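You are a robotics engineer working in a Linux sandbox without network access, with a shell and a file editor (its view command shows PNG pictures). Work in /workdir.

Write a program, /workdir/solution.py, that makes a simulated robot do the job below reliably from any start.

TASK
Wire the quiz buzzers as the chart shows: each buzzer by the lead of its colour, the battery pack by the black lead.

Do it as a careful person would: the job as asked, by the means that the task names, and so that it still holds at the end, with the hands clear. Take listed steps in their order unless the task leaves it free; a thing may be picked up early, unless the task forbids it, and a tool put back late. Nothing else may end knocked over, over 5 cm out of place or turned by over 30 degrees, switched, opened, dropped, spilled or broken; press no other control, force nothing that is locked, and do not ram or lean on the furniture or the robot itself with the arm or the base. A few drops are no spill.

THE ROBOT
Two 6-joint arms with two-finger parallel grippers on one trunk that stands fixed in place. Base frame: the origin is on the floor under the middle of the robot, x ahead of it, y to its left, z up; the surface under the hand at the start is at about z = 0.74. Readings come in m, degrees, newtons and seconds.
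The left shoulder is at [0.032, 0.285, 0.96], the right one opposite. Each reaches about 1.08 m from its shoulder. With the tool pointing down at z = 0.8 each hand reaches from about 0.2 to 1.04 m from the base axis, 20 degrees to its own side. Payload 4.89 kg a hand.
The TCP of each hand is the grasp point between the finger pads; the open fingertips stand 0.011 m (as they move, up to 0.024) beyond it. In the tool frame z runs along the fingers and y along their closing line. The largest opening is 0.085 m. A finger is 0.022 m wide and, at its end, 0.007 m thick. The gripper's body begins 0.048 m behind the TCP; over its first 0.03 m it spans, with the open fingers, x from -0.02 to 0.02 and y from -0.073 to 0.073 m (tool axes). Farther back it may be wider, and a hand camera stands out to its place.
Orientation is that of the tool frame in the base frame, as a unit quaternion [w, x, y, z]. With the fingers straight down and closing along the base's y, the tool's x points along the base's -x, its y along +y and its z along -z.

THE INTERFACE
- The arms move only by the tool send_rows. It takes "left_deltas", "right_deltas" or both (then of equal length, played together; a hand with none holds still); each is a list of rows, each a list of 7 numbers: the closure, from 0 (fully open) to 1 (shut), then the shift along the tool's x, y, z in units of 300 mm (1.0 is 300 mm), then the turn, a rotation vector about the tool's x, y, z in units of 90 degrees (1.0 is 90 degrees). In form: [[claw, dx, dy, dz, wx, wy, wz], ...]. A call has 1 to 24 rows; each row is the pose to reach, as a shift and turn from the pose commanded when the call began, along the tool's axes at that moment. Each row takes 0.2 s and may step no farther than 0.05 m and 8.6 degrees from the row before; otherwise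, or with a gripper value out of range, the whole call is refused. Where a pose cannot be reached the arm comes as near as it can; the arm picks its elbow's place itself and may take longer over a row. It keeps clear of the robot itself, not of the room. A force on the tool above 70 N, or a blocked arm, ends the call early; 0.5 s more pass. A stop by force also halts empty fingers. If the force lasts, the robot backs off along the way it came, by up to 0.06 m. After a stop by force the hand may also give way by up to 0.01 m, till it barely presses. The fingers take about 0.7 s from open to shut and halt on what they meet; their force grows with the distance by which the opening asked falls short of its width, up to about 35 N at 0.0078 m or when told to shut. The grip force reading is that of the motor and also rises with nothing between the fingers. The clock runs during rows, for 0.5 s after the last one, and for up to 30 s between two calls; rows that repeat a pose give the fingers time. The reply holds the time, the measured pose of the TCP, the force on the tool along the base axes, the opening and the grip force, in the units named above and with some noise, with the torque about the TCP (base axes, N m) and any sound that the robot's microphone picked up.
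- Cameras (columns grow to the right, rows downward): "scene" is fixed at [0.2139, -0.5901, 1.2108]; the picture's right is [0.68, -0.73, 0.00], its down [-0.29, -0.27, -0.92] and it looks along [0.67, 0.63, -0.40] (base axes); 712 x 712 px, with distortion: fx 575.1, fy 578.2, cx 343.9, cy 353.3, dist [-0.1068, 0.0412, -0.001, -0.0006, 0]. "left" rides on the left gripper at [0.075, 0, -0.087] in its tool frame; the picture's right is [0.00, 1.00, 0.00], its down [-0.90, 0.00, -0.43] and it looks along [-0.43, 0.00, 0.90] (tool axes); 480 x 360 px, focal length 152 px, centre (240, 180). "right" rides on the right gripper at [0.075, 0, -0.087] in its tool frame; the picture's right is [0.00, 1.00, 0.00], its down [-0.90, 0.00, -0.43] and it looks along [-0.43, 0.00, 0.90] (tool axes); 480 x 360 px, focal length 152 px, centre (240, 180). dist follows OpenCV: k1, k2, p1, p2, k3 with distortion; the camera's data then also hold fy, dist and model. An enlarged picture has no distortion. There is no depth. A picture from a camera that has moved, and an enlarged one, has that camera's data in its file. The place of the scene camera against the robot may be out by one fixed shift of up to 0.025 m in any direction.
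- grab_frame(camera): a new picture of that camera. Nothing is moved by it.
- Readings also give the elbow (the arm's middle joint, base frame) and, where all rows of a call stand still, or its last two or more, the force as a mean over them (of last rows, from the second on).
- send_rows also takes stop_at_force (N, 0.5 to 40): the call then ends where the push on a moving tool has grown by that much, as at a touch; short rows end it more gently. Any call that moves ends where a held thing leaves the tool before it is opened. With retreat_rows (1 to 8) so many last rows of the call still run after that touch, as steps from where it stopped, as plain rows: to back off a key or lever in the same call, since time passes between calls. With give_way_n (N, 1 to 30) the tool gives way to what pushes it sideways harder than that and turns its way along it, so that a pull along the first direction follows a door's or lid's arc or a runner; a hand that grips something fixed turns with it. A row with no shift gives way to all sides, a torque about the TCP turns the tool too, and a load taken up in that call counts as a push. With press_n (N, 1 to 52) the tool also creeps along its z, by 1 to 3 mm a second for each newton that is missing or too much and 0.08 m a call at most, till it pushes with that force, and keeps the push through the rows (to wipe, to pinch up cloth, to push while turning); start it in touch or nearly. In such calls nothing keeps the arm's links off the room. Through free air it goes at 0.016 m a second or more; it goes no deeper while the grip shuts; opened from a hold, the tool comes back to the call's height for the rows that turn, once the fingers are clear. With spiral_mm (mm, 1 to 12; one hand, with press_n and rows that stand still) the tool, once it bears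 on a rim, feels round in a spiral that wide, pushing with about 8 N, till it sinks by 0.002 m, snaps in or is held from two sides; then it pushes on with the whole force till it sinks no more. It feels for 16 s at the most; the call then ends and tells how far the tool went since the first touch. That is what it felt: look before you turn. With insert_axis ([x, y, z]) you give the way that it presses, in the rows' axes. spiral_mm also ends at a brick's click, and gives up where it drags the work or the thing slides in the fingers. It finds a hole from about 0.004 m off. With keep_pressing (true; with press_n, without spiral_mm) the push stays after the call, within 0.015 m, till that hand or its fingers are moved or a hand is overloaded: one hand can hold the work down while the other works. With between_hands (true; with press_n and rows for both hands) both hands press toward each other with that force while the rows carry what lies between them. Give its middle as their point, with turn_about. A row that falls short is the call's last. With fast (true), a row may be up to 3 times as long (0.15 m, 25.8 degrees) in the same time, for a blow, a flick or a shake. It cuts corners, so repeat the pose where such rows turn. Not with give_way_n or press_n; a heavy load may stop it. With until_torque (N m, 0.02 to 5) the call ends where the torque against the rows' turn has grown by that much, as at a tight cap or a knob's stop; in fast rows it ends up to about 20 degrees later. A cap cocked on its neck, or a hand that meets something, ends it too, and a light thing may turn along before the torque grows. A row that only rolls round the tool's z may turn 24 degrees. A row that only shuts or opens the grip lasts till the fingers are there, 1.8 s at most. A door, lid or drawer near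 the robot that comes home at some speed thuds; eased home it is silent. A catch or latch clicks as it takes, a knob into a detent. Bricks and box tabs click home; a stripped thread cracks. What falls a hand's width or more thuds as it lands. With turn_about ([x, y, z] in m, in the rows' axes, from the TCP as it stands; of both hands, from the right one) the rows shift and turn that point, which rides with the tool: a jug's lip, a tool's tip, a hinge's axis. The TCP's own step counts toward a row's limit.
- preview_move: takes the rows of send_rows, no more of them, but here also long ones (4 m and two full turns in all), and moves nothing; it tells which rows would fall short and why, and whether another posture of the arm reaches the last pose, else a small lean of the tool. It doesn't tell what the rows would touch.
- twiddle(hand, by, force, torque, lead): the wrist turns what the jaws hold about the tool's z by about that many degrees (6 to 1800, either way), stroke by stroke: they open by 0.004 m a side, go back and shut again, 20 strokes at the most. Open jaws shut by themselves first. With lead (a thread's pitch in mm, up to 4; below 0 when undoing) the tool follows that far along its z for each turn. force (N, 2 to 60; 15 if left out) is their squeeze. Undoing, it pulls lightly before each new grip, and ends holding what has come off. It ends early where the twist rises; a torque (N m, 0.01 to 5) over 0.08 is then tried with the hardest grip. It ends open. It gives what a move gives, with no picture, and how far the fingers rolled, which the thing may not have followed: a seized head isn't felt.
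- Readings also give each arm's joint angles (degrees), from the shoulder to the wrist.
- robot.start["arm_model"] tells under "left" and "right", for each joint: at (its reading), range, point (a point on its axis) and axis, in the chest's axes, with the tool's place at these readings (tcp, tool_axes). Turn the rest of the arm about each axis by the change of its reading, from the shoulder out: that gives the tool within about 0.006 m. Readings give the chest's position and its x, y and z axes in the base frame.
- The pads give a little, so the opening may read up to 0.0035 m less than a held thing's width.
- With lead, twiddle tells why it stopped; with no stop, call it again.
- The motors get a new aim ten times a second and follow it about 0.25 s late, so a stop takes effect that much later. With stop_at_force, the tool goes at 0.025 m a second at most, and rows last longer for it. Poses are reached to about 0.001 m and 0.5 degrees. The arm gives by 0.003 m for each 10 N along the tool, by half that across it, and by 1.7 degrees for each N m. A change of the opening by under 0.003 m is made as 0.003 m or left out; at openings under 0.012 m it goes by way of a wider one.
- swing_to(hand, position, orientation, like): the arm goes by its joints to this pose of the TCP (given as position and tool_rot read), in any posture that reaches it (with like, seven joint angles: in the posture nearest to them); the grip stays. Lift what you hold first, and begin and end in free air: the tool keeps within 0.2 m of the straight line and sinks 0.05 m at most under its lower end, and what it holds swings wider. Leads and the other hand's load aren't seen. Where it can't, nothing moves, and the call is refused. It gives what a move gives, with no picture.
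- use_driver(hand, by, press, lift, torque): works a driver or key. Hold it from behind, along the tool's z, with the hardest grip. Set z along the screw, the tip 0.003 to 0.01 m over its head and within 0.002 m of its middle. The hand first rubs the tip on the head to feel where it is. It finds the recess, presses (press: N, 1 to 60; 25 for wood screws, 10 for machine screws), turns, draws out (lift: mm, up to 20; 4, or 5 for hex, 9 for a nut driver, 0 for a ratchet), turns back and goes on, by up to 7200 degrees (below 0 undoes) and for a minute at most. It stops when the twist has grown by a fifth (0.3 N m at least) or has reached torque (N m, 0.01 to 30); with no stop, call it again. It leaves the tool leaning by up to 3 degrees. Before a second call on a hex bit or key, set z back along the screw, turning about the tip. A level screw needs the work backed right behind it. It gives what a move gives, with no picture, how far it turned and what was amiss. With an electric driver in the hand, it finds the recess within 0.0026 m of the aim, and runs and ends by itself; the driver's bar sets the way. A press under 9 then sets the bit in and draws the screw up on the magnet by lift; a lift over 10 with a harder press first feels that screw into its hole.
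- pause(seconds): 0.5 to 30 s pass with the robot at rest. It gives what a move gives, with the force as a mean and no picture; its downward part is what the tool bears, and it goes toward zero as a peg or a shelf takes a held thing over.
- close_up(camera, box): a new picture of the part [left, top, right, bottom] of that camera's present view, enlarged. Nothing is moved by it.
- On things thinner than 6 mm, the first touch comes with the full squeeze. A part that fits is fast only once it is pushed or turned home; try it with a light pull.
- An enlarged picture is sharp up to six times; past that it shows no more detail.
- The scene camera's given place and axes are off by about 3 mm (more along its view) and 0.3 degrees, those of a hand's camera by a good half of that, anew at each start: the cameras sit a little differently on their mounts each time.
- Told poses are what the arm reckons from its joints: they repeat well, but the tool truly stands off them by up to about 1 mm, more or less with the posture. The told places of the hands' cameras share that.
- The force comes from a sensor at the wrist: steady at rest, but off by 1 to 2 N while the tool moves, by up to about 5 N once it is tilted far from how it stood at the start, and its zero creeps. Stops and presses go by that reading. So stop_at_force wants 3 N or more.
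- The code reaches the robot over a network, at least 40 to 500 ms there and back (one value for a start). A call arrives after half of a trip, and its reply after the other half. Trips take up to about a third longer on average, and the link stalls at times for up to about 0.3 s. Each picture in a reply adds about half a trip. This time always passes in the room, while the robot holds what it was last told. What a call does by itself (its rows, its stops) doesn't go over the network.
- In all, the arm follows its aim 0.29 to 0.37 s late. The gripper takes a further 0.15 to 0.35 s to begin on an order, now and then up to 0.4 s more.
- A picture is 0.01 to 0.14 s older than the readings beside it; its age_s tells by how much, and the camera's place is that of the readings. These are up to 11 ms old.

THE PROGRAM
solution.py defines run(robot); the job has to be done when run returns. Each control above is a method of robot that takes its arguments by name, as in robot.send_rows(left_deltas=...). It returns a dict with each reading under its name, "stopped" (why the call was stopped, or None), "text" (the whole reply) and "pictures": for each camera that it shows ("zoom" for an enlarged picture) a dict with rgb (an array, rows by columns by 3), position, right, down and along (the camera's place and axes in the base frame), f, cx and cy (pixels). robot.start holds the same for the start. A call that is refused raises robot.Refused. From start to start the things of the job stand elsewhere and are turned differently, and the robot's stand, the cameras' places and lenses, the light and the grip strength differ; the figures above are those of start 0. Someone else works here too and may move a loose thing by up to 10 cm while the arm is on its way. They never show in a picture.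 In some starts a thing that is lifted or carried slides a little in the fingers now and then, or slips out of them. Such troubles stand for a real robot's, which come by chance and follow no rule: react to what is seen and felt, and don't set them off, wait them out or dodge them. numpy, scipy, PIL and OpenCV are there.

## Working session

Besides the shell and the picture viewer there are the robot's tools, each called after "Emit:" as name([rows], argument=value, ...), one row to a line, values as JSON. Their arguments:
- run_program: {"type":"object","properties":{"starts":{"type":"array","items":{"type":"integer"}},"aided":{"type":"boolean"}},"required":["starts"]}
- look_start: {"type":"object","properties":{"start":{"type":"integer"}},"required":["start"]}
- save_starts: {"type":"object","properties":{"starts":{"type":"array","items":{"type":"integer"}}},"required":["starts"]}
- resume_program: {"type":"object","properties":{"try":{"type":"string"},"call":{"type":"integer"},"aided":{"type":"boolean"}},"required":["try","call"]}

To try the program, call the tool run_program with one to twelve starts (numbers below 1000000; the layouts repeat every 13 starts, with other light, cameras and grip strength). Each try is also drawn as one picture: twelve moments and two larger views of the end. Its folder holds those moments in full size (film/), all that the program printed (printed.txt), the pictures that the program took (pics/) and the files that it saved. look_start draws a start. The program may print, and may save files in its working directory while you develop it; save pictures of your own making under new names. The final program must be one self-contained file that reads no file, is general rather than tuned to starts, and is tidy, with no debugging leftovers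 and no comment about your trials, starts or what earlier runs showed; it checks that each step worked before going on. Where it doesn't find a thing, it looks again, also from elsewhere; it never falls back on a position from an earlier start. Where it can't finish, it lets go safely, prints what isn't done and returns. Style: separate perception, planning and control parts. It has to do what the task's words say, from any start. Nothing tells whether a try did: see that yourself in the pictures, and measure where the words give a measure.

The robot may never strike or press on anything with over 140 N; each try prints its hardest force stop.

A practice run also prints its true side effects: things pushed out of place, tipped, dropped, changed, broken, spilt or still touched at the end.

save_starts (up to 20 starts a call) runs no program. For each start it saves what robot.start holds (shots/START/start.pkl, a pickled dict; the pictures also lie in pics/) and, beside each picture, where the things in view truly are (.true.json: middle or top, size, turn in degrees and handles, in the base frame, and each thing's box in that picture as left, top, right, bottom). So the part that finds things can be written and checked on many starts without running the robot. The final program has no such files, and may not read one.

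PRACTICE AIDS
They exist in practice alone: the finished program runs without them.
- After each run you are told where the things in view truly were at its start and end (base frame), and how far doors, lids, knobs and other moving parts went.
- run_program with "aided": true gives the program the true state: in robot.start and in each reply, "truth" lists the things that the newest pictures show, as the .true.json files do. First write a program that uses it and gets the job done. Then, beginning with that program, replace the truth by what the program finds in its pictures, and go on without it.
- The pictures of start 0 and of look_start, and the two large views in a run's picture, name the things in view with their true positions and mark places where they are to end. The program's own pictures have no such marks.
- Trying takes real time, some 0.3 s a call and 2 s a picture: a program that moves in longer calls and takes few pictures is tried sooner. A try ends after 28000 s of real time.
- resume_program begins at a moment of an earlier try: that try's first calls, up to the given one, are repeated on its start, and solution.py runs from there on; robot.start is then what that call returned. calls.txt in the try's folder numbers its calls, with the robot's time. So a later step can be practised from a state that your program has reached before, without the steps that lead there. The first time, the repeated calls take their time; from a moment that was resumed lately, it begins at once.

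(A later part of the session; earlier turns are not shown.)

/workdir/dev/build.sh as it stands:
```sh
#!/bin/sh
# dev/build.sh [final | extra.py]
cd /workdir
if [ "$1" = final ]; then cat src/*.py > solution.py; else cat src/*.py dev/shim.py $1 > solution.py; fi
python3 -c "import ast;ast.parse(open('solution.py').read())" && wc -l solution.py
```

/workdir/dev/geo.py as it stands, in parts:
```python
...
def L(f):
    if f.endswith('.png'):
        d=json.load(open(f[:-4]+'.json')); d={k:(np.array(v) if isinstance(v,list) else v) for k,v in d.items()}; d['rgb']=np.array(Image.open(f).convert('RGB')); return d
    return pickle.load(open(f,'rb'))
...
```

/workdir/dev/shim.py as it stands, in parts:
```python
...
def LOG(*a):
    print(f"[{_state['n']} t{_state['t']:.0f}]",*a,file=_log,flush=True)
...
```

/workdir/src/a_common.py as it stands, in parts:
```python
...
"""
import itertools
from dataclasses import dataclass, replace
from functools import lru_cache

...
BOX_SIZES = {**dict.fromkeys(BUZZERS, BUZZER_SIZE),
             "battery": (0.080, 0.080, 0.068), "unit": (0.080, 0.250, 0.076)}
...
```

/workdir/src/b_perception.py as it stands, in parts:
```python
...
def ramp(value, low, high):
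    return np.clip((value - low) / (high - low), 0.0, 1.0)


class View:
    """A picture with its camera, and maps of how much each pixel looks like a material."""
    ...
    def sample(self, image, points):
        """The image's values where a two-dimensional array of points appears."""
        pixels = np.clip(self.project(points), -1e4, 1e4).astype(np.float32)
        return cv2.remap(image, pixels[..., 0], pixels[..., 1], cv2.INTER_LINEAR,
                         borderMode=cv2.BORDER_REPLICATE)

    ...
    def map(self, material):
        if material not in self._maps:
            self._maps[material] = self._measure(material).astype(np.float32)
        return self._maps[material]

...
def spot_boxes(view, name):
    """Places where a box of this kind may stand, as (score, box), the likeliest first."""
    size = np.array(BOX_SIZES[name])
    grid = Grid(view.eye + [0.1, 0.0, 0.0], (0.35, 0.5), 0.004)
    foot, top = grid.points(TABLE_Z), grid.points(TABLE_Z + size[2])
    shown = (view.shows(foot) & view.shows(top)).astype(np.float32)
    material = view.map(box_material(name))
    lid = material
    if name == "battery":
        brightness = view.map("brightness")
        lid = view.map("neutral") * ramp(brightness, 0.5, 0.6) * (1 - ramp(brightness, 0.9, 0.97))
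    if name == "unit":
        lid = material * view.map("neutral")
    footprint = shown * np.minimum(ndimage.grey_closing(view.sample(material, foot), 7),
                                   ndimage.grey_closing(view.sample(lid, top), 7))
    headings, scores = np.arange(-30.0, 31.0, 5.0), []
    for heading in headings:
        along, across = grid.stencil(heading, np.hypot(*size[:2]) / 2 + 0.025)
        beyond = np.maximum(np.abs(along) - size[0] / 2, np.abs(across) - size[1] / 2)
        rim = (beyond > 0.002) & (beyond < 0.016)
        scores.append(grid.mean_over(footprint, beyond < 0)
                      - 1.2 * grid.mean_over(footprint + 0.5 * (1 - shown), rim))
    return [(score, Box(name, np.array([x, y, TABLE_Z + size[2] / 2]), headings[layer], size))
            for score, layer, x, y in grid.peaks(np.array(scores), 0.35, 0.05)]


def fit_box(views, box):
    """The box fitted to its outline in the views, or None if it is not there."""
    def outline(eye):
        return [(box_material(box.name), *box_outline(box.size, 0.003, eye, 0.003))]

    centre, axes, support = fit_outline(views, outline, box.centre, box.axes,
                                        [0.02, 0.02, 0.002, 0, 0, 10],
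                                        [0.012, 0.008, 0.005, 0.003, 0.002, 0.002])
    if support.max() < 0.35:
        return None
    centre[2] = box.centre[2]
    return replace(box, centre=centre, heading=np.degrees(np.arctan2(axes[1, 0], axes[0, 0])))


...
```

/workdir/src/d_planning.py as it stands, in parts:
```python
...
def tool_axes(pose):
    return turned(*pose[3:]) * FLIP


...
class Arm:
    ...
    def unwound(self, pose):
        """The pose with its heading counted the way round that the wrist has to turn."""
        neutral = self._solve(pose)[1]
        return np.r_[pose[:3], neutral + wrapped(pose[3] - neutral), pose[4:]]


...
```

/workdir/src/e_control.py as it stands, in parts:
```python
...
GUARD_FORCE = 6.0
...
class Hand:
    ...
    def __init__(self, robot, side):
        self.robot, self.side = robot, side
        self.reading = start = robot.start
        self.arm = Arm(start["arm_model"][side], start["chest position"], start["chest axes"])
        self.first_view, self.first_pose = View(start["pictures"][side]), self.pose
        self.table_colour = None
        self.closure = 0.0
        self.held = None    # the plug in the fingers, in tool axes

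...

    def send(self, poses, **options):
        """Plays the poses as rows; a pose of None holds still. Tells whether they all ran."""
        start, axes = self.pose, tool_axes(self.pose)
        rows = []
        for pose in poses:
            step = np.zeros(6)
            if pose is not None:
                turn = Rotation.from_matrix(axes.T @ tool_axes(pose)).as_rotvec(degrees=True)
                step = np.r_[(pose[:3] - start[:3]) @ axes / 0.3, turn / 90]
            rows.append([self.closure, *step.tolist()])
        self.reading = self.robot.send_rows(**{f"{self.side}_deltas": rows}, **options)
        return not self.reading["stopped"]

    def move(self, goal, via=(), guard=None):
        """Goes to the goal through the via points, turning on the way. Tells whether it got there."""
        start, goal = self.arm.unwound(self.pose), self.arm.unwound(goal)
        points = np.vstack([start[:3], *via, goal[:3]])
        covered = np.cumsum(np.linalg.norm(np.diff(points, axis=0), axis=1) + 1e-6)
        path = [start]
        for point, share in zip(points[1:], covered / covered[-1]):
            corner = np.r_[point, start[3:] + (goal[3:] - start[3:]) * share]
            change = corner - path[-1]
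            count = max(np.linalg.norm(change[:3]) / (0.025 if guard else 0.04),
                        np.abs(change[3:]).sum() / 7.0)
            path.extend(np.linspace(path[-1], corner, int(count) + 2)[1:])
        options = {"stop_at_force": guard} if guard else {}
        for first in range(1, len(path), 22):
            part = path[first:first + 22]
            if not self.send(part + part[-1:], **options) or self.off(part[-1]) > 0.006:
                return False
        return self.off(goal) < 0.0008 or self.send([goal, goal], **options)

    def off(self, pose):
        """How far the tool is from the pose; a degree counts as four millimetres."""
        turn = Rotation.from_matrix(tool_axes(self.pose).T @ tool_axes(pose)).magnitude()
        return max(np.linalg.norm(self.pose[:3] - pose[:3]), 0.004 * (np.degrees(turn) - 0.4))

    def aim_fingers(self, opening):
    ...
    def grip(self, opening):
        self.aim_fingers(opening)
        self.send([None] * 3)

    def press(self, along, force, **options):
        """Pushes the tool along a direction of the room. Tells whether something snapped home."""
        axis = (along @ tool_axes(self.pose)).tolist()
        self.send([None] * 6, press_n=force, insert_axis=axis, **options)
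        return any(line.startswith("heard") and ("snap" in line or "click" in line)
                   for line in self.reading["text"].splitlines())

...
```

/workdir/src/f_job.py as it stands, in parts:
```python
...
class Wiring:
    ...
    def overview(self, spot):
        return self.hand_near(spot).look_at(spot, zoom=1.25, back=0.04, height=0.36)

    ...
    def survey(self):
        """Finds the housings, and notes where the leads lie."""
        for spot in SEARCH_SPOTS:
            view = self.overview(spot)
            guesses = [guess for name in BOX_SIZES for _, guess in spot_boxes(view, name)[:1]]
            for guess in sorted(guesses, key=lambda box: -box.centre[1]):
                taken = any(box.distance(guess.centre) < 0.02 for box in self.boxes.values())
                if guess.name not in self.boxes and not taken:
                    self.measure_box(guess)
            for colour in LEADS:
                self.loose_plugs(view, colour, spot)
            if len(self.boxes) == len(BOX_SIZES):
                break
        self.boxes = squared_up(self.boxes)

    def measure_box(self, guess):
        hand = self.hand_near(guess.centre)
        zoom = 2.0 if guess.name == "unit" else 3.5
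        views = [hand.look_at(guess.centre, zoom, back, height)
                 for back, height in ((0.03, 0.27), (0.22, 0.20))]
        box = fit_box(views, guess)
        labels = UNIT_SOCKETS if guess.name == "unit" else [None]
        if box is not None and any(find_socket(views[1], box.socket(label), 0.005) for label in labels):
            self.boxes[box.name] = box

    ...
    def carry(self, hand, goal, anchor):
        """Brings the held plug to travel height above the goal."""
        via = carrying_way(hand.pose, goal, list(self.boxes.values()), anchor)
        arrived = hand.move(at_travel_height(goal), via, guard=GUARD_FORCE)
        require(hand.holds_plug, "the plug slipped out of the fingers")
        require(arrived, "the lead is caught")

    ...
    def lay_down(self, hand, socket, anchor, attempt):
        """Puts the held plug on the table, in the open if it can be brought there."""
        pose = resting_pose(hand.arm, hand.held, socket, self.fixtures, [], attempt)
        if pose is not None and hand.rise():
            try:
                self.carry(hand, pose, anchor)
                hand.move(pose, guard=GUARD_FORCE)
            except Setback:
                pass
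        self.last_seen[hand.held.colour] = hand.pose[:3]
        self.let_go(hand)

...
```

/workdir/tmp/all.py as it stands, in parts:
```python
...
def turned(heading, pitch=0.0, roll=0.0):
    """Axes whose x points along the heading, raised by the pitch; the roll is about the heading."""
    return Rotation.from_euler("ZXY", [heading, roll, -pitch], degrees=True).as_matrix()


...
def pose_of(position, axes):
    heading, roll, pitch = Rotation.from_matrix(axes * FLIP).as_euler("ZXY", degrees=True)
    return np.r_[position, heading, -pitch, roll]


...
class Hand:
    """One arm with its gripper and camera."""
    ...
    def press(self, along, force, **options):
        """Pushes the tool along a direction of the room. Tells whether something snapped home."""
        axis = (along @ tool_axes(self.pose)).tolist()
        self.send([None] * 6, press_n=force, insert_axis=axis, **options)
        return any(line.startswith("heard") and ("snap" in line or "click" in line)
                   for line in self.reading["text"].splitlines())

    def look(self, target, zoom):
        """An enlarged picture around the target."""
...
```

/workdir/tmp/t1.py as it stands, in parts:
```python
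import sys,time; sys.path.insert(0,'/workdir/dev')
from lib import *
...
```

View /workdir/tmp/a.png

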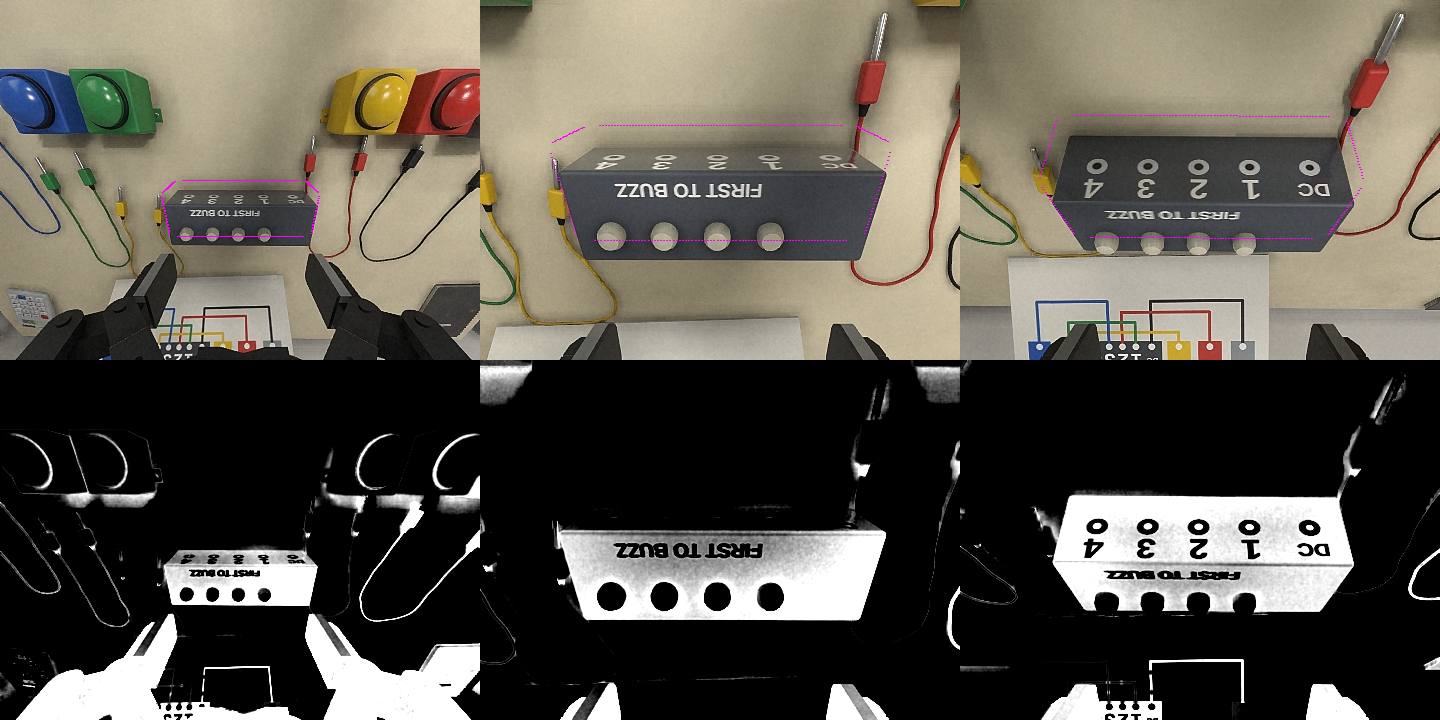

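```bash
cd /workdir && cat > dev/ed.py <<'E'
def edit(p,*pairs):
    p='/workdir/src/'+p; s=open(p).read()
    for a,b in zip(pairs[::2],pairs[1::2]):
        assert s.count(a)==1,(s.count(a),a)
        s=s.replace(a,b)
    open(p,'w').write(s)
def between(p,a,b,new):
    p='/workdir/src/'+p; s=open(p).read()
    i=s.index(a); j=s.index(b,i+1) if b else len(s)
    open(p,'w').write(s[:i]+new+s[j:])
E
python3 - <<'E'
import sys; sys.path.insert(0,'/workdir/dev')
from ed import *
edit('b_perception.py','''        lid = material * view.map("neutral")
    footprint = shown * np.minimum(ndimage.grey_closing(view.sample(material, foot), 7),
                                   ndimage.grey_closing(view.sample(lid, top), 7))
''','''        lid = view.map("neutral") * (1 - ramp(view.map("brightness"), 0.55, 0.75))
    footprint = shown * np.minimum(ndimage.grey_closing(view.sample(material, foot), 10),
                                   ndimage.grey_closing(view.sample(lid, top), 10))
''',"footprint + 0.5 * (1 - shown)","footprint + 0.3 * (1 - shown)",
"[0.012, 0.008, 0.005, 0.003, 0.002, 0.002]","[0.024, 0.016, 0.010, 0.006, 0.003, 0.002, 0.002]")
edit('d_planning.py',"- 8.0\n","- 3.0\n")
between('e_control.py','    def send(','    def off(','''    def send(self, poses, **options):
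        """Plays the poses as rows. Tells whether they all ran."""
        start, axes = self.commanded, tool_axes(self.commanded)
        rows = [[self.closure, *((pose[:3] - start[:3]) @ axes / 0.3).tolist(),
                 *(Rotation.from_matrix(axes.T @ tool_axes(pose)).as_rotvec() * 2 / np.pi).tolist()]
                for pose in poses]
        self.reading = self.robot.send_rows(**{f"{self.side}_deltas": rows}, **options)
        ran = not self.reading["stopped"] and self.off(poses[-1]) < 0.008
        self.commanded = poses[-1] if ran and "press_n" not in options else self.pose
        return ran

    def move(self, goal, via=(), guard=None):
        """Goes to the goal through the via points, turning on the way. Tells whether it got there.

        With a guard it goes slowly, stops at that force, and ends on the goal precisely.
        """
        start, goal = self.arm.unwound(self.commanded), self.arm.unwound(goal)
        points = np.vstack([start[:3], *via, goal[:3]])
        covered = np.cumsum(np.linalg.norm(np.diff(points, axis=0), axis=1) + 1e-6)
        path = [start]
        for point, share in zip(points[1:], covered / covered[-1]):
            corner = np.r_[point, start[3:] + (goal[3:] - start[3:]) * share]
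            change = corner - path[-1]
            count = max(np.linalg.norm(change[:3]) / (0.025 if guard else 0.04),
                        np.abs(change[3:]).sum() / 7.0)
            path.extend(np.linspace(path[-1], corner, int(count) + 2)[1:])
        options = {"stop_at_force": guard} if guard else {}
        for first in range(1, len(path), 22):
            part = path[first:first + 22]
            if not self.send(part + part[-1:] * 2, **options):
                return False
        if guard and self.off(goal) > 0.0006:
            self.commanded = self.pose
            return self.send([goal, goal], **options)
        return True

''')
edit('e_control.py',"self.send([None] * 3)","self.send([self.commanded] * 3)","self.send([None] * 6,","self.send([self.commanded] * 6,",
"        self.table_colour = None\n","        self.commanded = self.pose\n        self.table_colour = None\n")
edit('f_job.py',"((0.03, 0.27), (0.22, 0.20))","((0.11, 0.27), (0.22, 0.19))",
'''            view = self.overview(spot)
            guesses =''','''            view = self.overview(spot)
            guesses =''',
'''                if guess.name not in self.boxes and not taken:
                    self.measure_box(guess)
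''','''                if guess.name not in self.boxes and not taken:
                    with suppress(Setback):
                        self.measure_box(guess)
''','''            try:
                self.carry(hand, pose, anchor)
                hand.move(pose, guard=GUARD_FORCE)
            except Setback:
                pass
''','''            with suppress(Setback):
                self.carry(hand, pose, anchor)
                hand.move(pose, guard=GUARD_FORCE)
''')
edit('a_common.py',"import itertools\n","import itertools\nfrom contextlib import suppress\n")
E
cat > tmp/t2.py <<'E'
import sys; sys.path.insert(0,'/workdir/dev')
from lib import *
D='runs/007_start3/'
tc=View(L(D+'g003_left.pkl')).table_colour
V=lambda n: View(L(D+n+'.pkl'),tc)
v=V('z004')
for n in BOX_SIZES: print(n,[(round(s,2),b.centre,b.heading) for s,b in spot_boxes(v,n)])
b=spot_boxes(v,'unit')[0][1]
print(fit_box([V('z016'),V('z018')],b))
E
python3 tmp/t2.py;  python3 tmp/t1.py | sed 's/ red:.*//' | cut -c1-150; dev/build.sh
```

```text
red [(np.float32(0.55), array([0.7319, 0.3338, 0.773 ]), np.float64(0.0))]
yellow [(np.float32(0.95), array([0.7319, 0.2298, 0.773 ]), np.float64(0.0))]
green [(np.float32(0.95), array([ 0.7279, -0.1262,  0.773 ]), np.float64(0.0))]
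blue [(np.float32(0.61), array([ 0.7279, -0.2302,  0.773 ]), np.float64(0.0))]
battery []
unit [(np.float32(0.55), array([0.8879, 0.0498, 0.778 ]), np.float64(0.0))]
Box(name='unit', centre=array([0.9066, 0.0517, 0.778 ]), heading=np.float64(-0.3054256608053216), size=array([0.08 , 0.25 , 0.076]))
1 |bat 0.93 2 0.4 [0.9] |uni 0.58 1 -0.0 [0.2, 0.2, 0.3, 0.4, 0.4]
2 |bat 0.97 2 1.2 [0.7] |uni 0.53 1 0.0 [-0.2, -0.0, 0.1, 0.2, 0.4]
3 |bat 0.97 2 0.1 [-0.3] |uni 0.53 1 -0.3 [0.1, 0.1, 0.1, 0.1, 0.3]
4 |bat 0.98 2 0.6 [0.5] |uni 0.57 1 0.5 [0.4, 0.6, 0.5, -1.7, 0.5]
5 |bat 0.91 2 0.7 [1.4] |uni 0.52 1 -0.1 [-0.1, -0.1, -0.2, -0.2, -0.2]
6 |bat 0.96 2 0.5 [0.7] |uni 0.56 1 0.6 [1.8, 1.5, 1.1, 0.8, 0.4]
7 |bat 0.98 2 0.1 [1.5] |uni 0.55 1 -0.1 [1.6, 0.6, -0.3, -1.1, -1.8]
8 |bat 0.97 2 0.8 [1.3] |uni 0.56 1 0.3 [0.2, 0.4, 0.4, 0.4, 0.3]
9 |bat 0.99 2 0.7 [1.2] |uni 0.53 1 0.2 [0.8, 0.6, 0.3, 0.0, -0.3]
10 |bat 0.95 2 0.7 [0.1] |uni 0.53 1 -0.2 [0.2, 0.5, 0.8, 1.0, 1.3]
11 |bat 0.99 2 0.6 [1.0] |uni 0.60 1 0.2 [0.9, 0.4, 0.0, -0.1, -0.5]
12 |bat 0.96 2 0.5 [-0.6] |uni 0.47 1 -0.2 [-0.8, -0.1, 0.4, 0.8, 1.3]
1342 solution.py
```

Emit:
run_program(starts=[3], aided=true)

```text
start 3: the program ran to its end; ended at 3031 s after 1071 calls; force stops 0; side effects: none; picture: runs/008_start3/film.png
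truly, at the start (base frame, m): black lead middle [0.954, 0.39, 0.743]; black plug middle [0.84, 0.493, 0.748], turned 76.0 degrees; black plug middle [0.805, 0.353, 0.748], turned 76.0 degrees; red lead middle [0.94, 0.238, 0.743]; red plug middle [0.801, 0.261, 0.748], turned 91.0 degrees; red plug middle [0.803, 0.173, 0.748], turned 91.0 degrees; yellow lead middle [1.031, -0.158, 0.743]; yellow plug middle [0.908, -0.117, 0.748], turned 78.0 degrees; yellow plug middle [0.893, -0.19, 0.748], turned 78.0 degrees; green lead middle [0.972, -0.259, 0.743]; green plug middle [0.829, -0.239, 0.748], turned 97.0 degrees; green plug middle [0.838, -0.313, 0.748], turned 97.0 degrees; blue lead middle [0.877, -0.389, 0.743]; blue plug middle [0.732, -0.381, 0.748], turned 102.0 degrees; blue plug middle [0.747, -0.454, 0.748], turned 102.0 degrees
truly, at the end (base frame, m): black lead middle [0.695, 0.257, 0.782]; black plug middle [0.674, 0.435, 0.779], turned 177.0 degrees; black plug middle [0.85, 0.142, 0.78], turned -179.0 degrees; red lead middle [0.672, 0.171, 0.749]; red plug middle [0.572, 0.287, 0.749], turned -94.0 degrees; red plug middle [0.86, 0.046, 0.78], turned -90.0 degrees; yellow lead middle [0.901, -0.125, 0.75]; yellow plug middle [0.86, -0.042, 0.78], turned -90.0 degrees; yellow plug middle [0.81, -0.219, 0.748], turned 102.0 degrees; green lead middle [0.757, -0.04, 0.756]; green plug middle [0.684, -0.13, 0.78], turned 90.0 degrees; green plug middle [0.86, 0.09, 0.78], turned -90.0 degrees; blue lead middle [0.814, -0.054, 0.756]; blue plug middle [0.86, 0.002, 0.78], turned -109.0 degrees
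Not done: the yellow lead, because its plug cannot be grasped.
Not done: the red lead, because the plug did not snap in.
Not done: the blue lead, because its plug is not to be seen.
```

View /workdir/runs/008_start3/film.png

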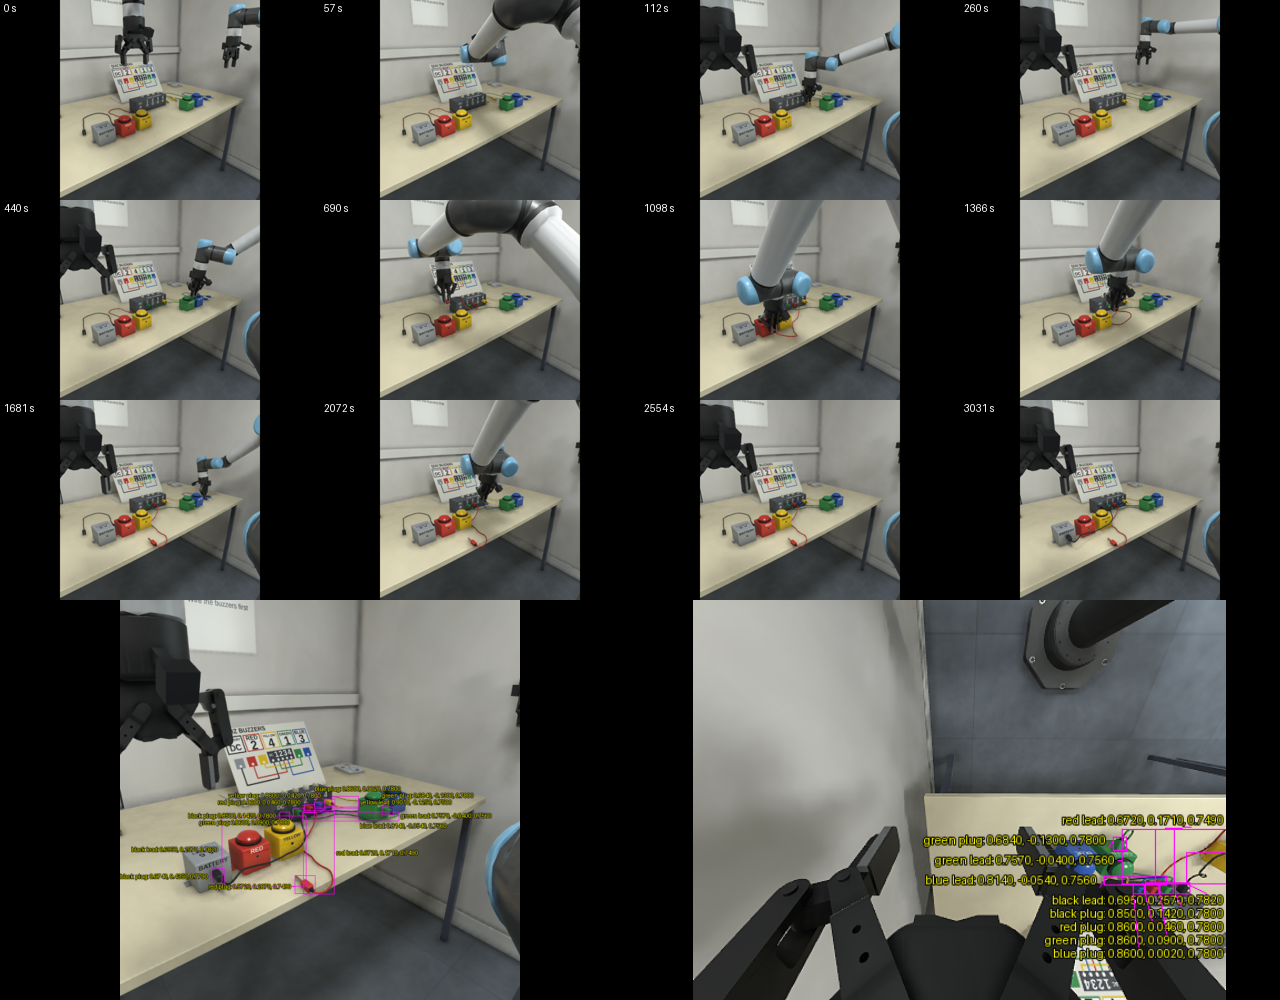

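```bash
cd /workdir && grep -E "CONNECT|SETBACK|read_chart|LAY" runs/008_start3/log.txt | cut -c1-110 | awk '{k=$0; sub(/^\[[^]]*\] /,"",k); if(k!=p) print; p=k}' | head -70
```

```text
[35 t57] read_chart -> {'red': 2, 'yellow': 4} 
[36 t57] read_chart -> {'red': 2, 'yellow': 4, 'green': 1, 'blue': 3} 
[36 t57] CONNECT (yellow, unit socket 4[866.7 -40.2 780. ])
[62 t128] CONNECT (yellow, yellow[690.9 231.9 780. ])
[68 t135] SETBACK its plug cannot be grasped
[110 t287] CONNECT (green, unit socket 1[866.9  91.8 780. ])
[138 t388] CONNECT (green, green[ 690.8 -132.5  780. ])
[163 t465] SETBACK the plug did not snap in
[163 t465] LAY_DOWN (green[ 690.8 -132.5  780. ])
[195 t582] CONNECT (red, unit socket 2[866.9  47.8 780. ])
[224 t656] CONNECT (red, red[691.2 331.9 780. ])
[250 t736] SETBACK the plug did not snap in
[250 t736] LAY_DOWN (red[691.2 331.9 780. ])
[281 t857] SETBACK the plug did not snap in
[281 t857] LAY_DOWN (red[691.2 331.9 780. ])
[312 t982] SETBACK the plug did not snap in
[312 t982] LAY_DOWN (red[691.2 331.9 780. ])
[345 t1103] SETBACK the plug did not snap in
[345 t1103] LAY_DOWN (red[691.2 331.9 780. ])
[349 t1140] SETBACK the lead is caught
[376 t1221] SETBACK the plug did not snap in
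[376 t1221] LAY_DOWN (red[691.2 331.9 780. ])
[407 t1338] SETBACK the plug did not snap in
[407 t1338] LAY_DOWN (red[691.2 331.9 780. ])
[441 t1464] SETBACK the plug did not snap in
[441 t1464] LAY_DOWN (red[691.2 331.9 780. ])
[475 t1593] SETBACK the plug did not snap in
[475 t1593] LAY_DOWN (red[691.2 331.9 780. ])
[484 t1641] SETBACK the plug did not snap in
[484 t1641] CONNECT (blue, unit socket 3[866.8   3.8 780. ])
[514 t1725] SETBACK the plug did not snap in
[514 t1725] LAY_DOWN (unit socket 3[866.8   3.8 780. ])
[545 t1811] SETBACK the plug did not snap in
[545 t1811] LAY_DOWN (unit socket 3[866.8   3.8 780. ])
[575 t1891] SETBACK the plug did not snap in
[575 t1891] LAY_DOWN (unit socket 3[866.8   3.8 780. ])
[602 t1962] SETBACK the plug did not snap in
[602 t1962] LAY_DOWN (unit socket 3[866.8   3.8 780. ])
[618 t2000] SETBACK the plug has been moved
[667 t2103] CONNECT (blue, blue[ 690.8 -232.3  780. ])
[698 t2166] SETBACK its plug is not to be seen
[903 t2571] CONNECT (black, unit socket DC[867.  143.8 780. ])
[924 t2620] SETBACK the way to the socket is blocked
[924 t2620] LAY_DOWN (unit socket DC[867.  143.8 780. ])
[951 t2693] CONNECT (black, battery[691.9 436.8 780. ])
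[978 t2774] SETBACK the plug did not snap in
[978 t2774] LAY_DOWN (battery[691.9 436.8 780. ])
[994 t2839] SETBACK the plug has been moved
```

```bash
cd /workdir && sh() { awk -v a=$2 -v b=$3 '{n=substr($1,2)+0; if(n>=a&&n<=b) print}' $1 | cut -c1-${4:-330}; }; sh runs/008_start3/log.txt 52 62; echo; sh runs/008_start3/log.txt 156 163; echo;  sh runs/008_start3/log.txt 243 250
```

```text
[52 t96]   rows r 8 {'stop_at_force': 12.0} [0.9188, -0.1392, 0.8743] F [0.3, 0.4, -1.6] w 0.0173 
[53 t98]   rows r 2 {'stop_at_force': 12.0} [0.9187, -0.1392, 0.8754] F [0.4, 0.6, -1.2] w 0.0173 
[54 t104]   rows r 24 {'stop_at_force': 6.0} [0.8196, -0.0663, 0.8749] F [0.2, 0.3, -1.0] w 0.0168 
[55 t107]   rows r 7 {'stop_at_force': 6.0} [0.8084, -0.04, 0.8757] F [0.0, -0.8, 0.0] w 0.0168 
[56 t108]   rows r 2 {'stop_at_force': 6.0} [0.8085, -0.0399, 0.8742] F [-0.1, -0.1, -0.6] w 0.0168 
[57 t112]   rows r 5 {'stop_at_force': 6.0} [0.8079, -0.04, 0.8038] F [-0.2, -0.2, -0.7] w 0.0168 
[58 t112]   pic z058
[58 t112] fit_plug -> (yellow[812.5 -42.4 778.9]h-0.0p-4.9, [0.81]) 
[58 t112] see_held -> yellow[-3.2 -2.4 25.1]h-180.0p8.1 
[58 t112] find_socket -> unit socket 4[865.5 -44.8 780. ] 
[59 t114]   rows r 3 {'stop_at_force': 6.0} [0.8095, -0.0423, 0.8044] F [0.4, -0.1, -0.9] w 0.0168 
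[60 t122]   rows r 6 {'press_n': 24.0, 'spiral_mm': 4.0} [0.8486, -0.0422, 0.8048] F [-2.5, 0.4, 0.0] w 0.016 the right tool went since the first touch: [0.033, 0.0, 0.0009] | heard: snap | stopped in row 6 (right hand): it sank and bears again, or is held from two sides; the commanded pose is now the measured one
[61 t124]   rows r 3  [0.8485, -0.0423, 0.8041] F [-0.2, 0.0, -0.3] w 0.026 
[62 t128]   rows r 5 {'stop_at_force': 12.0} [0.8479, -0.0422, 0.8745] F [-0.1, 0.0, -1.0] w 0.026 
[62 t128] CONNECT (yellow, yellow[690.9 231.9 780. ])

[156 t448]   rows r 5 {'stop_at_force': 6.0} [0.6249, -0.1333, 0.8056] F [-0.4, 0.1, -1.0] w 0.016 
[157 t449]   rows r 2 {'stop_at_force': 6.0} [0.6242, -0.1328, 0.8042] F [0.2, 0.2, -1.1] w 0.016 
[158 t449]   pic z158
[158 t449] fit_plug -> (green[ 637.9 -135.4  776.7]h-0.0p-0.6, [0.81]) 
[158 t449] see_held -> green[-8.4 -2.5 29.6]h-180.0p11.1 
[158 t449] find_socket -> green[ 690.1 -132.9  780. ] 
[159 t451]   rows r 3 {'stop_at_force': 6.0} [0.6272, -0.1309, 0.8065] F [0.0, -0.1, -1.7] w 0.016 
[160 t452]   rows r 2 {'stop_at_force': 6.0} [0.6269, -0.1293, 0.8074] F [-0.4, -0.3, -1.7] w 0.016 
[161 t460]   rows r 6 {'press_n': 24.0, 'spiral_mm': 4.0} [0.6557, -0.1297, 0.8053] F [-2.1, 0.6, -1.8] w 0.016 the right tool went since the first touch: [0.0194, 0.0, -0.0025] | stopped in row 6 (right hand): it sank and bears again, or is held from two sides; the commanded pose is now the measured one
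[162 t462]   rows r 6 {'press_n': 32.0} [0.6566, -0.1296, 0.8056] F [-31.1, -1.6, 3.8] w 0.016 
[163 t465]   rows r 4 {'stop_at_force': 30.0} [0.624, -0.1298, 0.8042] F [0.5, -0.5, -1.4] w 0.016 
[163 t465] SETBACK the plug did not snap in
[163 t465] LAY_DOWN (green[ 690.8 -132.5  780. ])
[163 t465] resting_pose -> [ 0.5869 -0.1298  0.7764 -0.0907 11.1237 -0.    ] 

[243 t718]   rows l 5 {'stop_at_force': 6.0} [0.626, 0.3295, 0.8002] F [0.1, 1.1, 0.0] w 0.016 
[244 t718]   pic z244
[244 t718] fit_plug -> (red[637.4 330.6 774.4]h-0.1p-1.0, [0.81]) 
[244 t718] see_held -> red[-6.3  1.1 27.5]h180.0p12.0 
[244 t718] find_socket -> red[689.2 330.8 780. ] 
[245 t720]   rows l 3 {'stop_at_force': 6.0} [0.6288, 0.3293, 0.8056] F [-0.6, 0.7, -1.1] w 0.016 
[246 t721]   rows l 2 {'stop_at_force': 6.0} [0.6281, 0.3303, 0.8057] F [0.2, 0.9, -0.5] w 0.016 
[247 t729]   rows l 6 {'press_n': 24.0, 'spiral_mm': 4.0} [0.6577, 0.33, 0.8034] F [-3.8, 0.7, 0.1] w 0.016 the left tool went since the first touch: [0.0199, -0.0003, -0.0021] | stopped in row 6 (left hand): it sank and bears again, or is held from two sides; the commanded pose is now the measured one
[248 t731]   rows l 6 {'press_n': 32.0} [0.6648, 0.33, 0.8028] F [-11.6, 1.0, -0.5] w 0.016 
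[249 t734]   rows l 4 {'stop_at_force': 30.0} [0.6264, 0.3301, 0.8027] F [0.4, 0.8, -0.6] w 0.016 
[250 t736]   rows l 2 {'stop_at_force': 30.0} [0.6226, 0.3306, 0.8026] F [0.3, 0.6, -0.6] w 0.016 
[250 t736] SETBACK the plug did not snap in
[250 t736] LAY_DOWN (red[691.2 331.9 780. ])
[250 t736] resting_pose -> [ 0.5893  0.331   0.7746 -0.0907 11.9885  0.    ] 
```

```bash
cd /workdir && cat > dev/lg <<'E'
#!/bin/sh
awk -v a=$2 -v b=$3 '{n=substr($1,2)+0; if(n>=a&&n<=b) print}' runs/$1/log.txt | sed "s/{'stop_at_force': \([0-9]*\).0}/g\1/; s/the \(right\|left\) tool went since the first touch/went/; s/; the commanded pose.*//; s/stopped in row/stop/; s/the force on the tool changed by as much as was asked/FORCE/; s/it sank and bears again, or is held from two sides/sank/; s/  rows//; s/'//g" | cut -c1-${4:-220}
E
chmod +x dev/lg; dev/lg 008_start3 0 2000 | grep -E "press_n|CONNECT" | cut -c1-190
```

```text
[36 t57] CONNECT (yellow, unit socket 4[866.7 -40.2 780. ])
[60 t122]  r 6 {press_n: 24.0, spiral_mm: 4.0} [0.8486, -0.0422, 0.8048] F [-2.5, 0.4, 0.0] w 0.016 went: [0.033, 0.0, 0.0009] | heard: snap | stop 6 (right hand): sank
[62 t128] CONNECT (yellow, yellow[690.9 231.9 780. ])
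[110 t287] CONNECT (green, unit socket 1[866.9  91.8 780. ])
[136 t382]  r 6 {press_n: 24.0, spiral_mm: 4.0} [0.8418, 0.0897, 0.8032] F [-2.4, 0.8, -1.1] w 0.016 went: [0.0321, -0.0001, -0.0006] | heard: snap | stop 6 (right hand): sank
[138 t388] CONNECT (green, green[ 690.8 -132.5  780. ])
[161 t460]  r 6 {press_n: 24.0, spiral_mm: 4.0} [0.6557, -0.1297, 0.8053] F [-2.1, 0.6, -1.8] w 0.016 went: [0.0194, 0.0, -0.0025] | stop 6 (right hand): sank
[162 t462]  r 6 {press_n: 32.0} [0.6566, -0.1296, 0.8056] F [-31.1, -1.6, 3.8] w 0.016 
[191 t573]  r 6 {press_n: 24.0, spiral_mm: 4.0} [0.6594, -0.1299, 0.8012] F [-3.0, 0.2, -1.4] w 0.016 went: [0.0205, -0.0001, -0.0021] | stop 6 (right hand): sank
[192 t575]  r 6 {press_n: 32.0} [0.669, -0.1298, 0.8003] F [-9.1, -1.1, -0.5] w 0.016 heard: snap
[195 t582] CONNECT (red, unit socket 2[866.9  47.8 780. ])
[220 t646]  l 6 {press_n: 24.0, spiral_mm: 4.0} [0.8357, 0.0454, 0.7999] F [-3.2, 1.5, -0.8] w 0.016 went: [0.0252, 0.0003, -0.0028] | stop 6 (left hand): sank
[221 t648]  l 6 {press_n: 32.0} [0.8422, 0.0453, 0.7993] F [-31.3, 6.0, 4.0] w 0.016 heard: snap
[224 t656] CONNECT (red, red[691.2 331.9 780. ])
[247 t729]  l 6 {press_n: 24.0, spiral_mm: 4.0} [0.6577, 0.33, 0.8034] F [-3.8, 0.7, 0.1] w 0.016 went: [0.0199, -0.0003, -0.0021] | stop 6 (left hand): sank
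[248 t731]  l 6 {press_n: 32.0} [0.6648, 0.33, 0.8028] F [-11.6, 1.0, -0.5] w 0.016 
[279 t852]  l 6 {press_n: 24.0, spiral_mm: 4.0} [0.6521, 0.3302, 0.801] F [-3.4, 0.6, -1.1] w 0.016 went: [0.0143, 0.0, -0.0024] | stop 6 (left hand): sank
[280 t854]  l 6 {press_n: 32.0} [0.6543, 0.3298, 0.8008] F [-28.3, 1.5, 3.9] w 0.016 
[309 t975]  l 6 {press_n: 24.0, spiral_mm: 4.0} [0.6562, 0.33, 0.8014] F [-3.0, 0.5, -1.5] w 0.016 went: [0.0185, 0.0002, -0.002] | stop 6 (left hand): sank
[310 t977]  l 6 {press_n: 32.0} [0.6647, 0.3301, 0.8005] F [-12.0, 1.2, 0.0] w 0.016 
[343 t1098]  l 6 {press_n: 24.0, spiral_mm: 4.0} [0.6521, 0.3298, 0.8016] F [-2.3, 0.8, -0.4] w 0.016 went: [0.0148, -0.0003, -0.0023] | stop 6 (left hand): sank
[344 t1100]  l 6 {press_n: 32.0} [0.6542, 0.3295, 0.8015] F [-27.5, 2.8, 4.4] w 0.016 
[374 t1216]  l 6 {press_n: 24.0, spiral_mm: 4.0} [0.6546, 0.3298, 0.8015] F [-3.8, 1.4, -0.4] w 0.016 went: [0.0172, -0.0006, -0.0019] | stop 6 (left hand): sank
[375 t1218]  l 6 {press_n: 32.0} [0.6576, 0.3297, 0.8012] F [-26.0, 2.1, 3.6] w 0.016 
[404 t1332]  l 6 {press_n: 24.0, spiral_mm: 4.0} [0.6523, 0.3298, 0.8019] F [-3.9, 0.7, -0.8] w 0.016 went: [0.0145, -0.0001, -0.0016] | stop 6 (left hand): sank
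[405 t1334]  l 6 {press_n: 32.0} [0.6542, 0.33, 0.8017] F [-28.7, 2.1, 2.9] w 0.016 
[439 t1460]  l 6 {press_n: 24.0, spiral_mm: 4.0} [0.6607, 0.3301, 0.8012] F [-2.6, 1.1, -1.4] w 0.016 went: [0.0183, 0.0005, -0.0009] | stop 6 (left hand): sank
[440 t1462]  l 6 {press_n: 32.0} [0.6623, 0.3299, 0.8011] F [-28.4, 2.4, 4.5] w 0.016 
[473 t1588]  l 6 {press_n: 24.0, spiral_mm: 4.0} [0.6487, 0.3295, 0.8037] F [-3.7, 2.1, -0.2] w 0.016 went: [0.012, 0.0002, -0.0017] | stop 6 (left hand): sank
[474 t1590]  l 6 {press_n: 32.0} [0.6492, 0.3295, 0.8037] F [-31.3, 2.8, 4.8] w 0.016 
[484 t1641] CONNECT (blue, unit socket 3[866.8   3.8 780. ])
[512 t1720]  r 6 {press_n: 24.0, spiral_mm: 4.0} [0.8234, 0.0023, 0.8023] F [-3.7, -0.4, -0.7] w 0.016 went: [0.0131, 0.0, -0.0022] | stop 6 (right hand): sank
[513 t1722]  r 6 {press_n: 32.0} [0.8239, 0.0025, 0.8025] F [-32.4, -5.6, 2.7] w 0.016 
[542 t1805]  r 6 {press_n: 24.0, spiral_mm: 4.0} [0.8327, 0.0016, 0.8012] F [-2.1, -0.3, -0.6] w 0.016 went: [0.0189, 0.0006, -0.0028] | stop 6 (right hand): sank
[543 t1807]  r 6 {press_n: 32.0} [0.8395, 0.0019, 0.8004] F [-12.3, -3.0, 1.2] w 0.016 
[573 t1886]  l 6 {press_n: 24.0, spiral_mm: 4.0} [0.8274, 0.002, 0.8021] F [-3.9, 2.2, -0.6] w 0.016 went: [0.0152, 0.0002, -0.0024] | stop 6 (left hand): sank
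[574 t1888]  l 6 {press_n: 32.0} [0.8285, 0.0014, 0.802] F [-30.3, 6.6, 3.2] w 0.016 
[599 t1956]  l 6 {press_n: 24.0, spiral_mm: 4.0} [0.8328, 0.0014, 0.8013] F [-3.6, 1.9, -1.3] w 0.016 went: [0.0201, -0.0005, -0.0032] | stop 6 (left hand): sank
[600 t1958]  l 6 {press_n: 32.0} [0.8339, 0.001, 0.8011] F [-30.5, 7.1, 3.7] w 0.016 
[664 t2096]  l 6 {press_n: 24.0, spiral_mm: 4.0} [0.8476, 0.0018, 0.8044] F [-4.2, 0.3, 0.5] w 0.016 went: [0.0327, 0.0001, -0.0015] | heard: snap | stop 6 (left hand): sank
[667 t2103] CONNECT (blue, blue[ 690.8 -232.3  780. ])
[903 t2571] CONNECT (black, unit socket DC[867.  143.8 780. ])
[948 t2686]  l 6 {press_n: 24.0, spiral_mm: 4.0} [0.8487, 0.1418, 0.801] F [-2.1, 0.5, 1.5] w 0.016 went: [0.0121, -0.0008, -0.0006] | heard: snap | stop 6 (left hand): sank
[951 t2693] CONNECT (black, battery[691.9 436.8 780. ])
[976 t2770]  l 6 {press_n: 24.0, spiral_mm: 4.0} [0.6572, 0.4338, 0.7908] F [-2.1, 2.2, -0.3] w 0.016 went: [0.0015, -0.0009, 0.0008] | stop 6 (left hand): sank
[1066 t3018]  l 6 {press_n: 24.0, spiral_mm: 4.0} [0.6642, 0.4351, 0.7975] F [-1.5, 2.3, 0.4] w 0.016 went: [0.005, 0.0004, 0.0049] | stop 6 (left hand): sank
[1067 t3020]  l 6 {press_n: 32.0} [0.6686, 0.435, 0.7978] F [-30.0, 2.5, 7.6] w 0.016 heard: snap
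```

```bash
cd /workdir && cat > tmp/t2.py <<'E'
import sys,re; sys.path.insert(0,'/workdir/dev')
from lib import *
D=sys.argv[1]+'/'
lines=open(D+'log.txt').read().splitlines()
for k,l in enumerate(lines):
    if 'see_held' in l:
        n=int(l[1:].split()[0]); 
        p=L(D+f'z{n:03d}.pkl'); m=re.search(r'fit_plug -> \((\w+)\[(.*?)\]h(.*?)p(.*?),',lines[k-1]); c=np.array(m.group(2).split(),float)/1000
        row=[x for x in lines[k-6:k] if 'rows' in x][-1]; tcp=eval(re.search(r'(\[[-\d., ]+\]) F',row).group(1))
        tr=[t for t in p['truth'] if t['name']==m.group(1)+' plug']
        if not tr: continue
        t=min(tr,key=lambda t:np.linalg.norm(np.array(t['centre'])-c))
        print(n,m.group(1),'fit',c*1000,m.group(4),'tcp',np.array(tcp)*1000,'true',np.array(t['centre'])*1000,t.get('tilt'),np.array(t['foot_top_z'])*1000,l.split('->')[1][-22:])
E
python3 tmp/t2.py runs/008_start3 | head -24 | cut -c1-200
```

```text
51 yellow fit [ 918.9 -120.6  748.2] -0.1 tcp [ 919.  -126.7  771.5] true [ 908. -119.  748.] 90 [740. 757.] -0.1 24.1]h-180.0p3.1 
58 yellow fit [812.5 -42.4 778.9] -4.9 tcp [807.9 -40.  803.8] true [821. -39. 780.] 91 [770. 789.] -2.4 25.1]h-180.0p8.1 
128 green fit [ 848.2 -313.5  747.3] -0.9 tcp [ 858.  -314.3  770. ] true [ 838. -314.  748.] 90 [740. 756.] 0.8 24. ]h-180.0p10.5 
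134 green fit [813.5  88.3 778.9] -2.0 tcp [799.9  90.9 802.8] true [820.  91. 781.] 92 [772. 790.] -2.4 26.1]h180.0p12.7 
151 green fit [ 879.9 -214.6  747.3] -1.0 tcp [ 884.1 -206.6  772.1] true [ 875. -222.  748.] 90 [740. 756.] 0.5 26. ]h-180.0p10.7 
158 green fit [ 637.9 -135.4  776.7] -0.6 tcp [ 624.2 -132.8  804.2] true [ 643. -133.  781.] 91 [772. 789.] 2.5 29.6]h-180.0p11.1 
183 green fit [ 599.6 -134.7  747.6] -1.2 tcp [ 594.7 -128.4  768.5] true [ 606. -139.  748.] 90 [740. 757.] -1.1 22. ]h180.0p11.1 
188 green fit [ 636.5 -133.7  776.9] -0.6 tcp [ 625.6 -131.2  800.4] true [ 642. -131.  781.] 91 [772. 790.] -2.6 25.2]h180.0p11.6 
210 red fit [811.8 168.6 747.8] -0.2 tcp [821.1 171.3 766.8] true [803. 171. 748.] 90 [740. 757.]   2.5 19.5]h180.0p3.1 
218 red fit [814.3  45.8 776.2] -1.2 tcp [800.6  45.  799.1] true [820.  45. 780.] 90 [772. 789.] 0.9  23.6]h-180.0p4.2 
238 red fit [806.3 258.7 747.7] -1.1 tcp [814.3 259.1 768.4] true [799. 262. 748.] 90 [740. 756.] 2.  21.7]h-180.0p10.8 
244 red fit [637.4 330.6 774.4] -1.0 tcp [626.  329.5 800.2] true [643. 329. 778.] 90 [770. 786.]  1.1 27.5]h180.0p12.0 
270 red fit [599.1 333.2 746.1] -1.6 tcp [589.5 330.3 767.6] true [606. 333. 749.] 89 [740. 757.]  0.9 22.9]h180.0p11.4 
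277 red fit [637.1 332.6 778.2] 1.0 tcp [623.9 331.2 801.4] true [641. 331. 783.] 91 [774. 792.]  1.4 25.4]h180.0p10.3 
302 red fit [599.9 372.9 746.7] -1.2 tcp [592.7 369.  768.2] true [609. 375. 748.] 90 [740. 756.]  1.1 22.6]h180.0p11.2 
307 red fit [638.1 331.8 776.9] 0.3 tcp [625.5 330.8 800.8] true [643. 331. 781.] 91 [773. 790.]  0.9 25.9]h180.0p10.8 
334 red fit [593.5 290.7 747.5] -0.4 tcp [585.3 290.6 768.3] true [603. 289. 748.] 89 [740. 757.] 0.9 21.9]h-180.0p10.6 
341 red fit [638.5 332.6 776.9] -0.7 tcp [626.  331.2 801. ] true [643. 331. 781.] 90 [773. 790.] 1.4 26. ]h-180.0p11.3 
363 red fit [638.8 332.9 746.8] -1.3 tcp [631.8 337.8 768.1] true [645. 327. 748.] 90 [740. 756.] 1.1 22.4]h-180.0p11.2 
371 red fit [638.2 332.4 777. ] -0.3 tcp [625.8 331.1 800.7] true [643. 331. 781.] 91 [773. 790.] 1.4 25.7]h-180.0p11.4 
397 red fit [584.7 250.9 746.7] -1.1 tcp [576.6 254.3 768. ] true [591. 246. 748.] 90 [740. 757.]  1.  22.5]h180.0p11.2 
402 red fit [637.3 332.3 777.8] -0.0 tcp [625.2 330.7 801.5] true [643. 331. 782.] 91 [773. 791.]  1.5 25.6]h180.0p11.3 
430 red fit [568.3 330.9 746.9] -0.6 tcp [564.8 329.8 768.2] true [577. 330. 748.] 90 [740. 757.] 1.1 21.6]h-180.0p11.0 
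436 red fit [637.9 332.8 777.3] -1.8 tcp [630.3 331.3 801.3] true [643. 331. 781.] 90 [773. 789.]  1.4 25. ]h180.0p13.1 
```

```bash
cd /workdir
cat > tmp/x1.py <<'E'
def about(pose,point,pitch=0,yaw=0,shift=(0,0,0)):
    R=turned(yaw,pitch)
    return pose_of(point+R@(pose[:3]-point)+shift,R@tool_axes(pose))
def dev_run(robot):
    robot.start['pictures']=robot.grab_frame(camera='right')['pictures']
    h=Hand(robot,'right'); h.closure=1.0; h.table_colour=np.ones(3)
    base=h.pose.copy(); base[2]=0.8040; X=np.array([1.,0,0]); mouth=np.array([0.8665,-0.042,0.78]); tip=mouth-0.008*X
    def truth():
        h.look(mouth-0.02*X,3.5)
        t=min([t for t in _state['truth'] if t['name']=='yellow plug'],key=lambda t:np.linalg.norm(np.array(t['centre'])-mouth))
        LOG('TRUE',t['centre'],t['tilt'],t['foot_top_z'],'tcp',h.pose)
    for dz,pitch,method in ((0.004,0,'wiggle'),(0.004,0,'give'),(-0.0035,0,'plain'),(0,4,'wiggle'),(0,-4,'wiggle'),(0,-7,'wiggle')):
        LOG('TRIAL',dz,pitch,method)
        p=about(base,tip,pitch,shift=(0,0,dz)); h.move(p,guard=20); truth()
        ok=h.press(X,24.0,spiral_mm=4.0); truth()
        ax=(X@tool_axes(h.pose)).tolist()
        if not ok:
            h.send([h.commanded]*10,press_n=24.0,insert_axis=ax); ok='snap' in h.reading['text']
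        if not ok and method=='give':
            try:
                h.send([h.commanded]*15,press_n=24.0,insert_axis=ax,give_way_n=1.5); ok='snap' in h.reading['text']
            except robot.Refused as e: LOG('REFUSED',e)
        if not ok:
            for a in (3,-3,6,-6):
                c=h.commanded
                h.send([about(c,mouth+0.008*X,a*k/4) for k in (1,2,3,4,4,4,4,4,4,4)],press_n=24.0,insert_axis=ax); ok='snap' in h.reading['text']
                if ok: break
                h.move(about(h.commanded,mouth+0.008*X,-a))
        truth()
        for g in (5.0,10.0,20.0,40.0):
            if h.move(np.r_[base[0],h.pose[1:]],guard=g): break
E
dev/build.sh tmp/x1.py; sed -n 57,61p runs/008_start3/calls.txt
```

```text
1373 solution.py
57 112.0 s send_rows
58 112.1 s close_up
59 113.6 s send_rows
60 121.8 s send_rows
61 123.6 s send_rows
```

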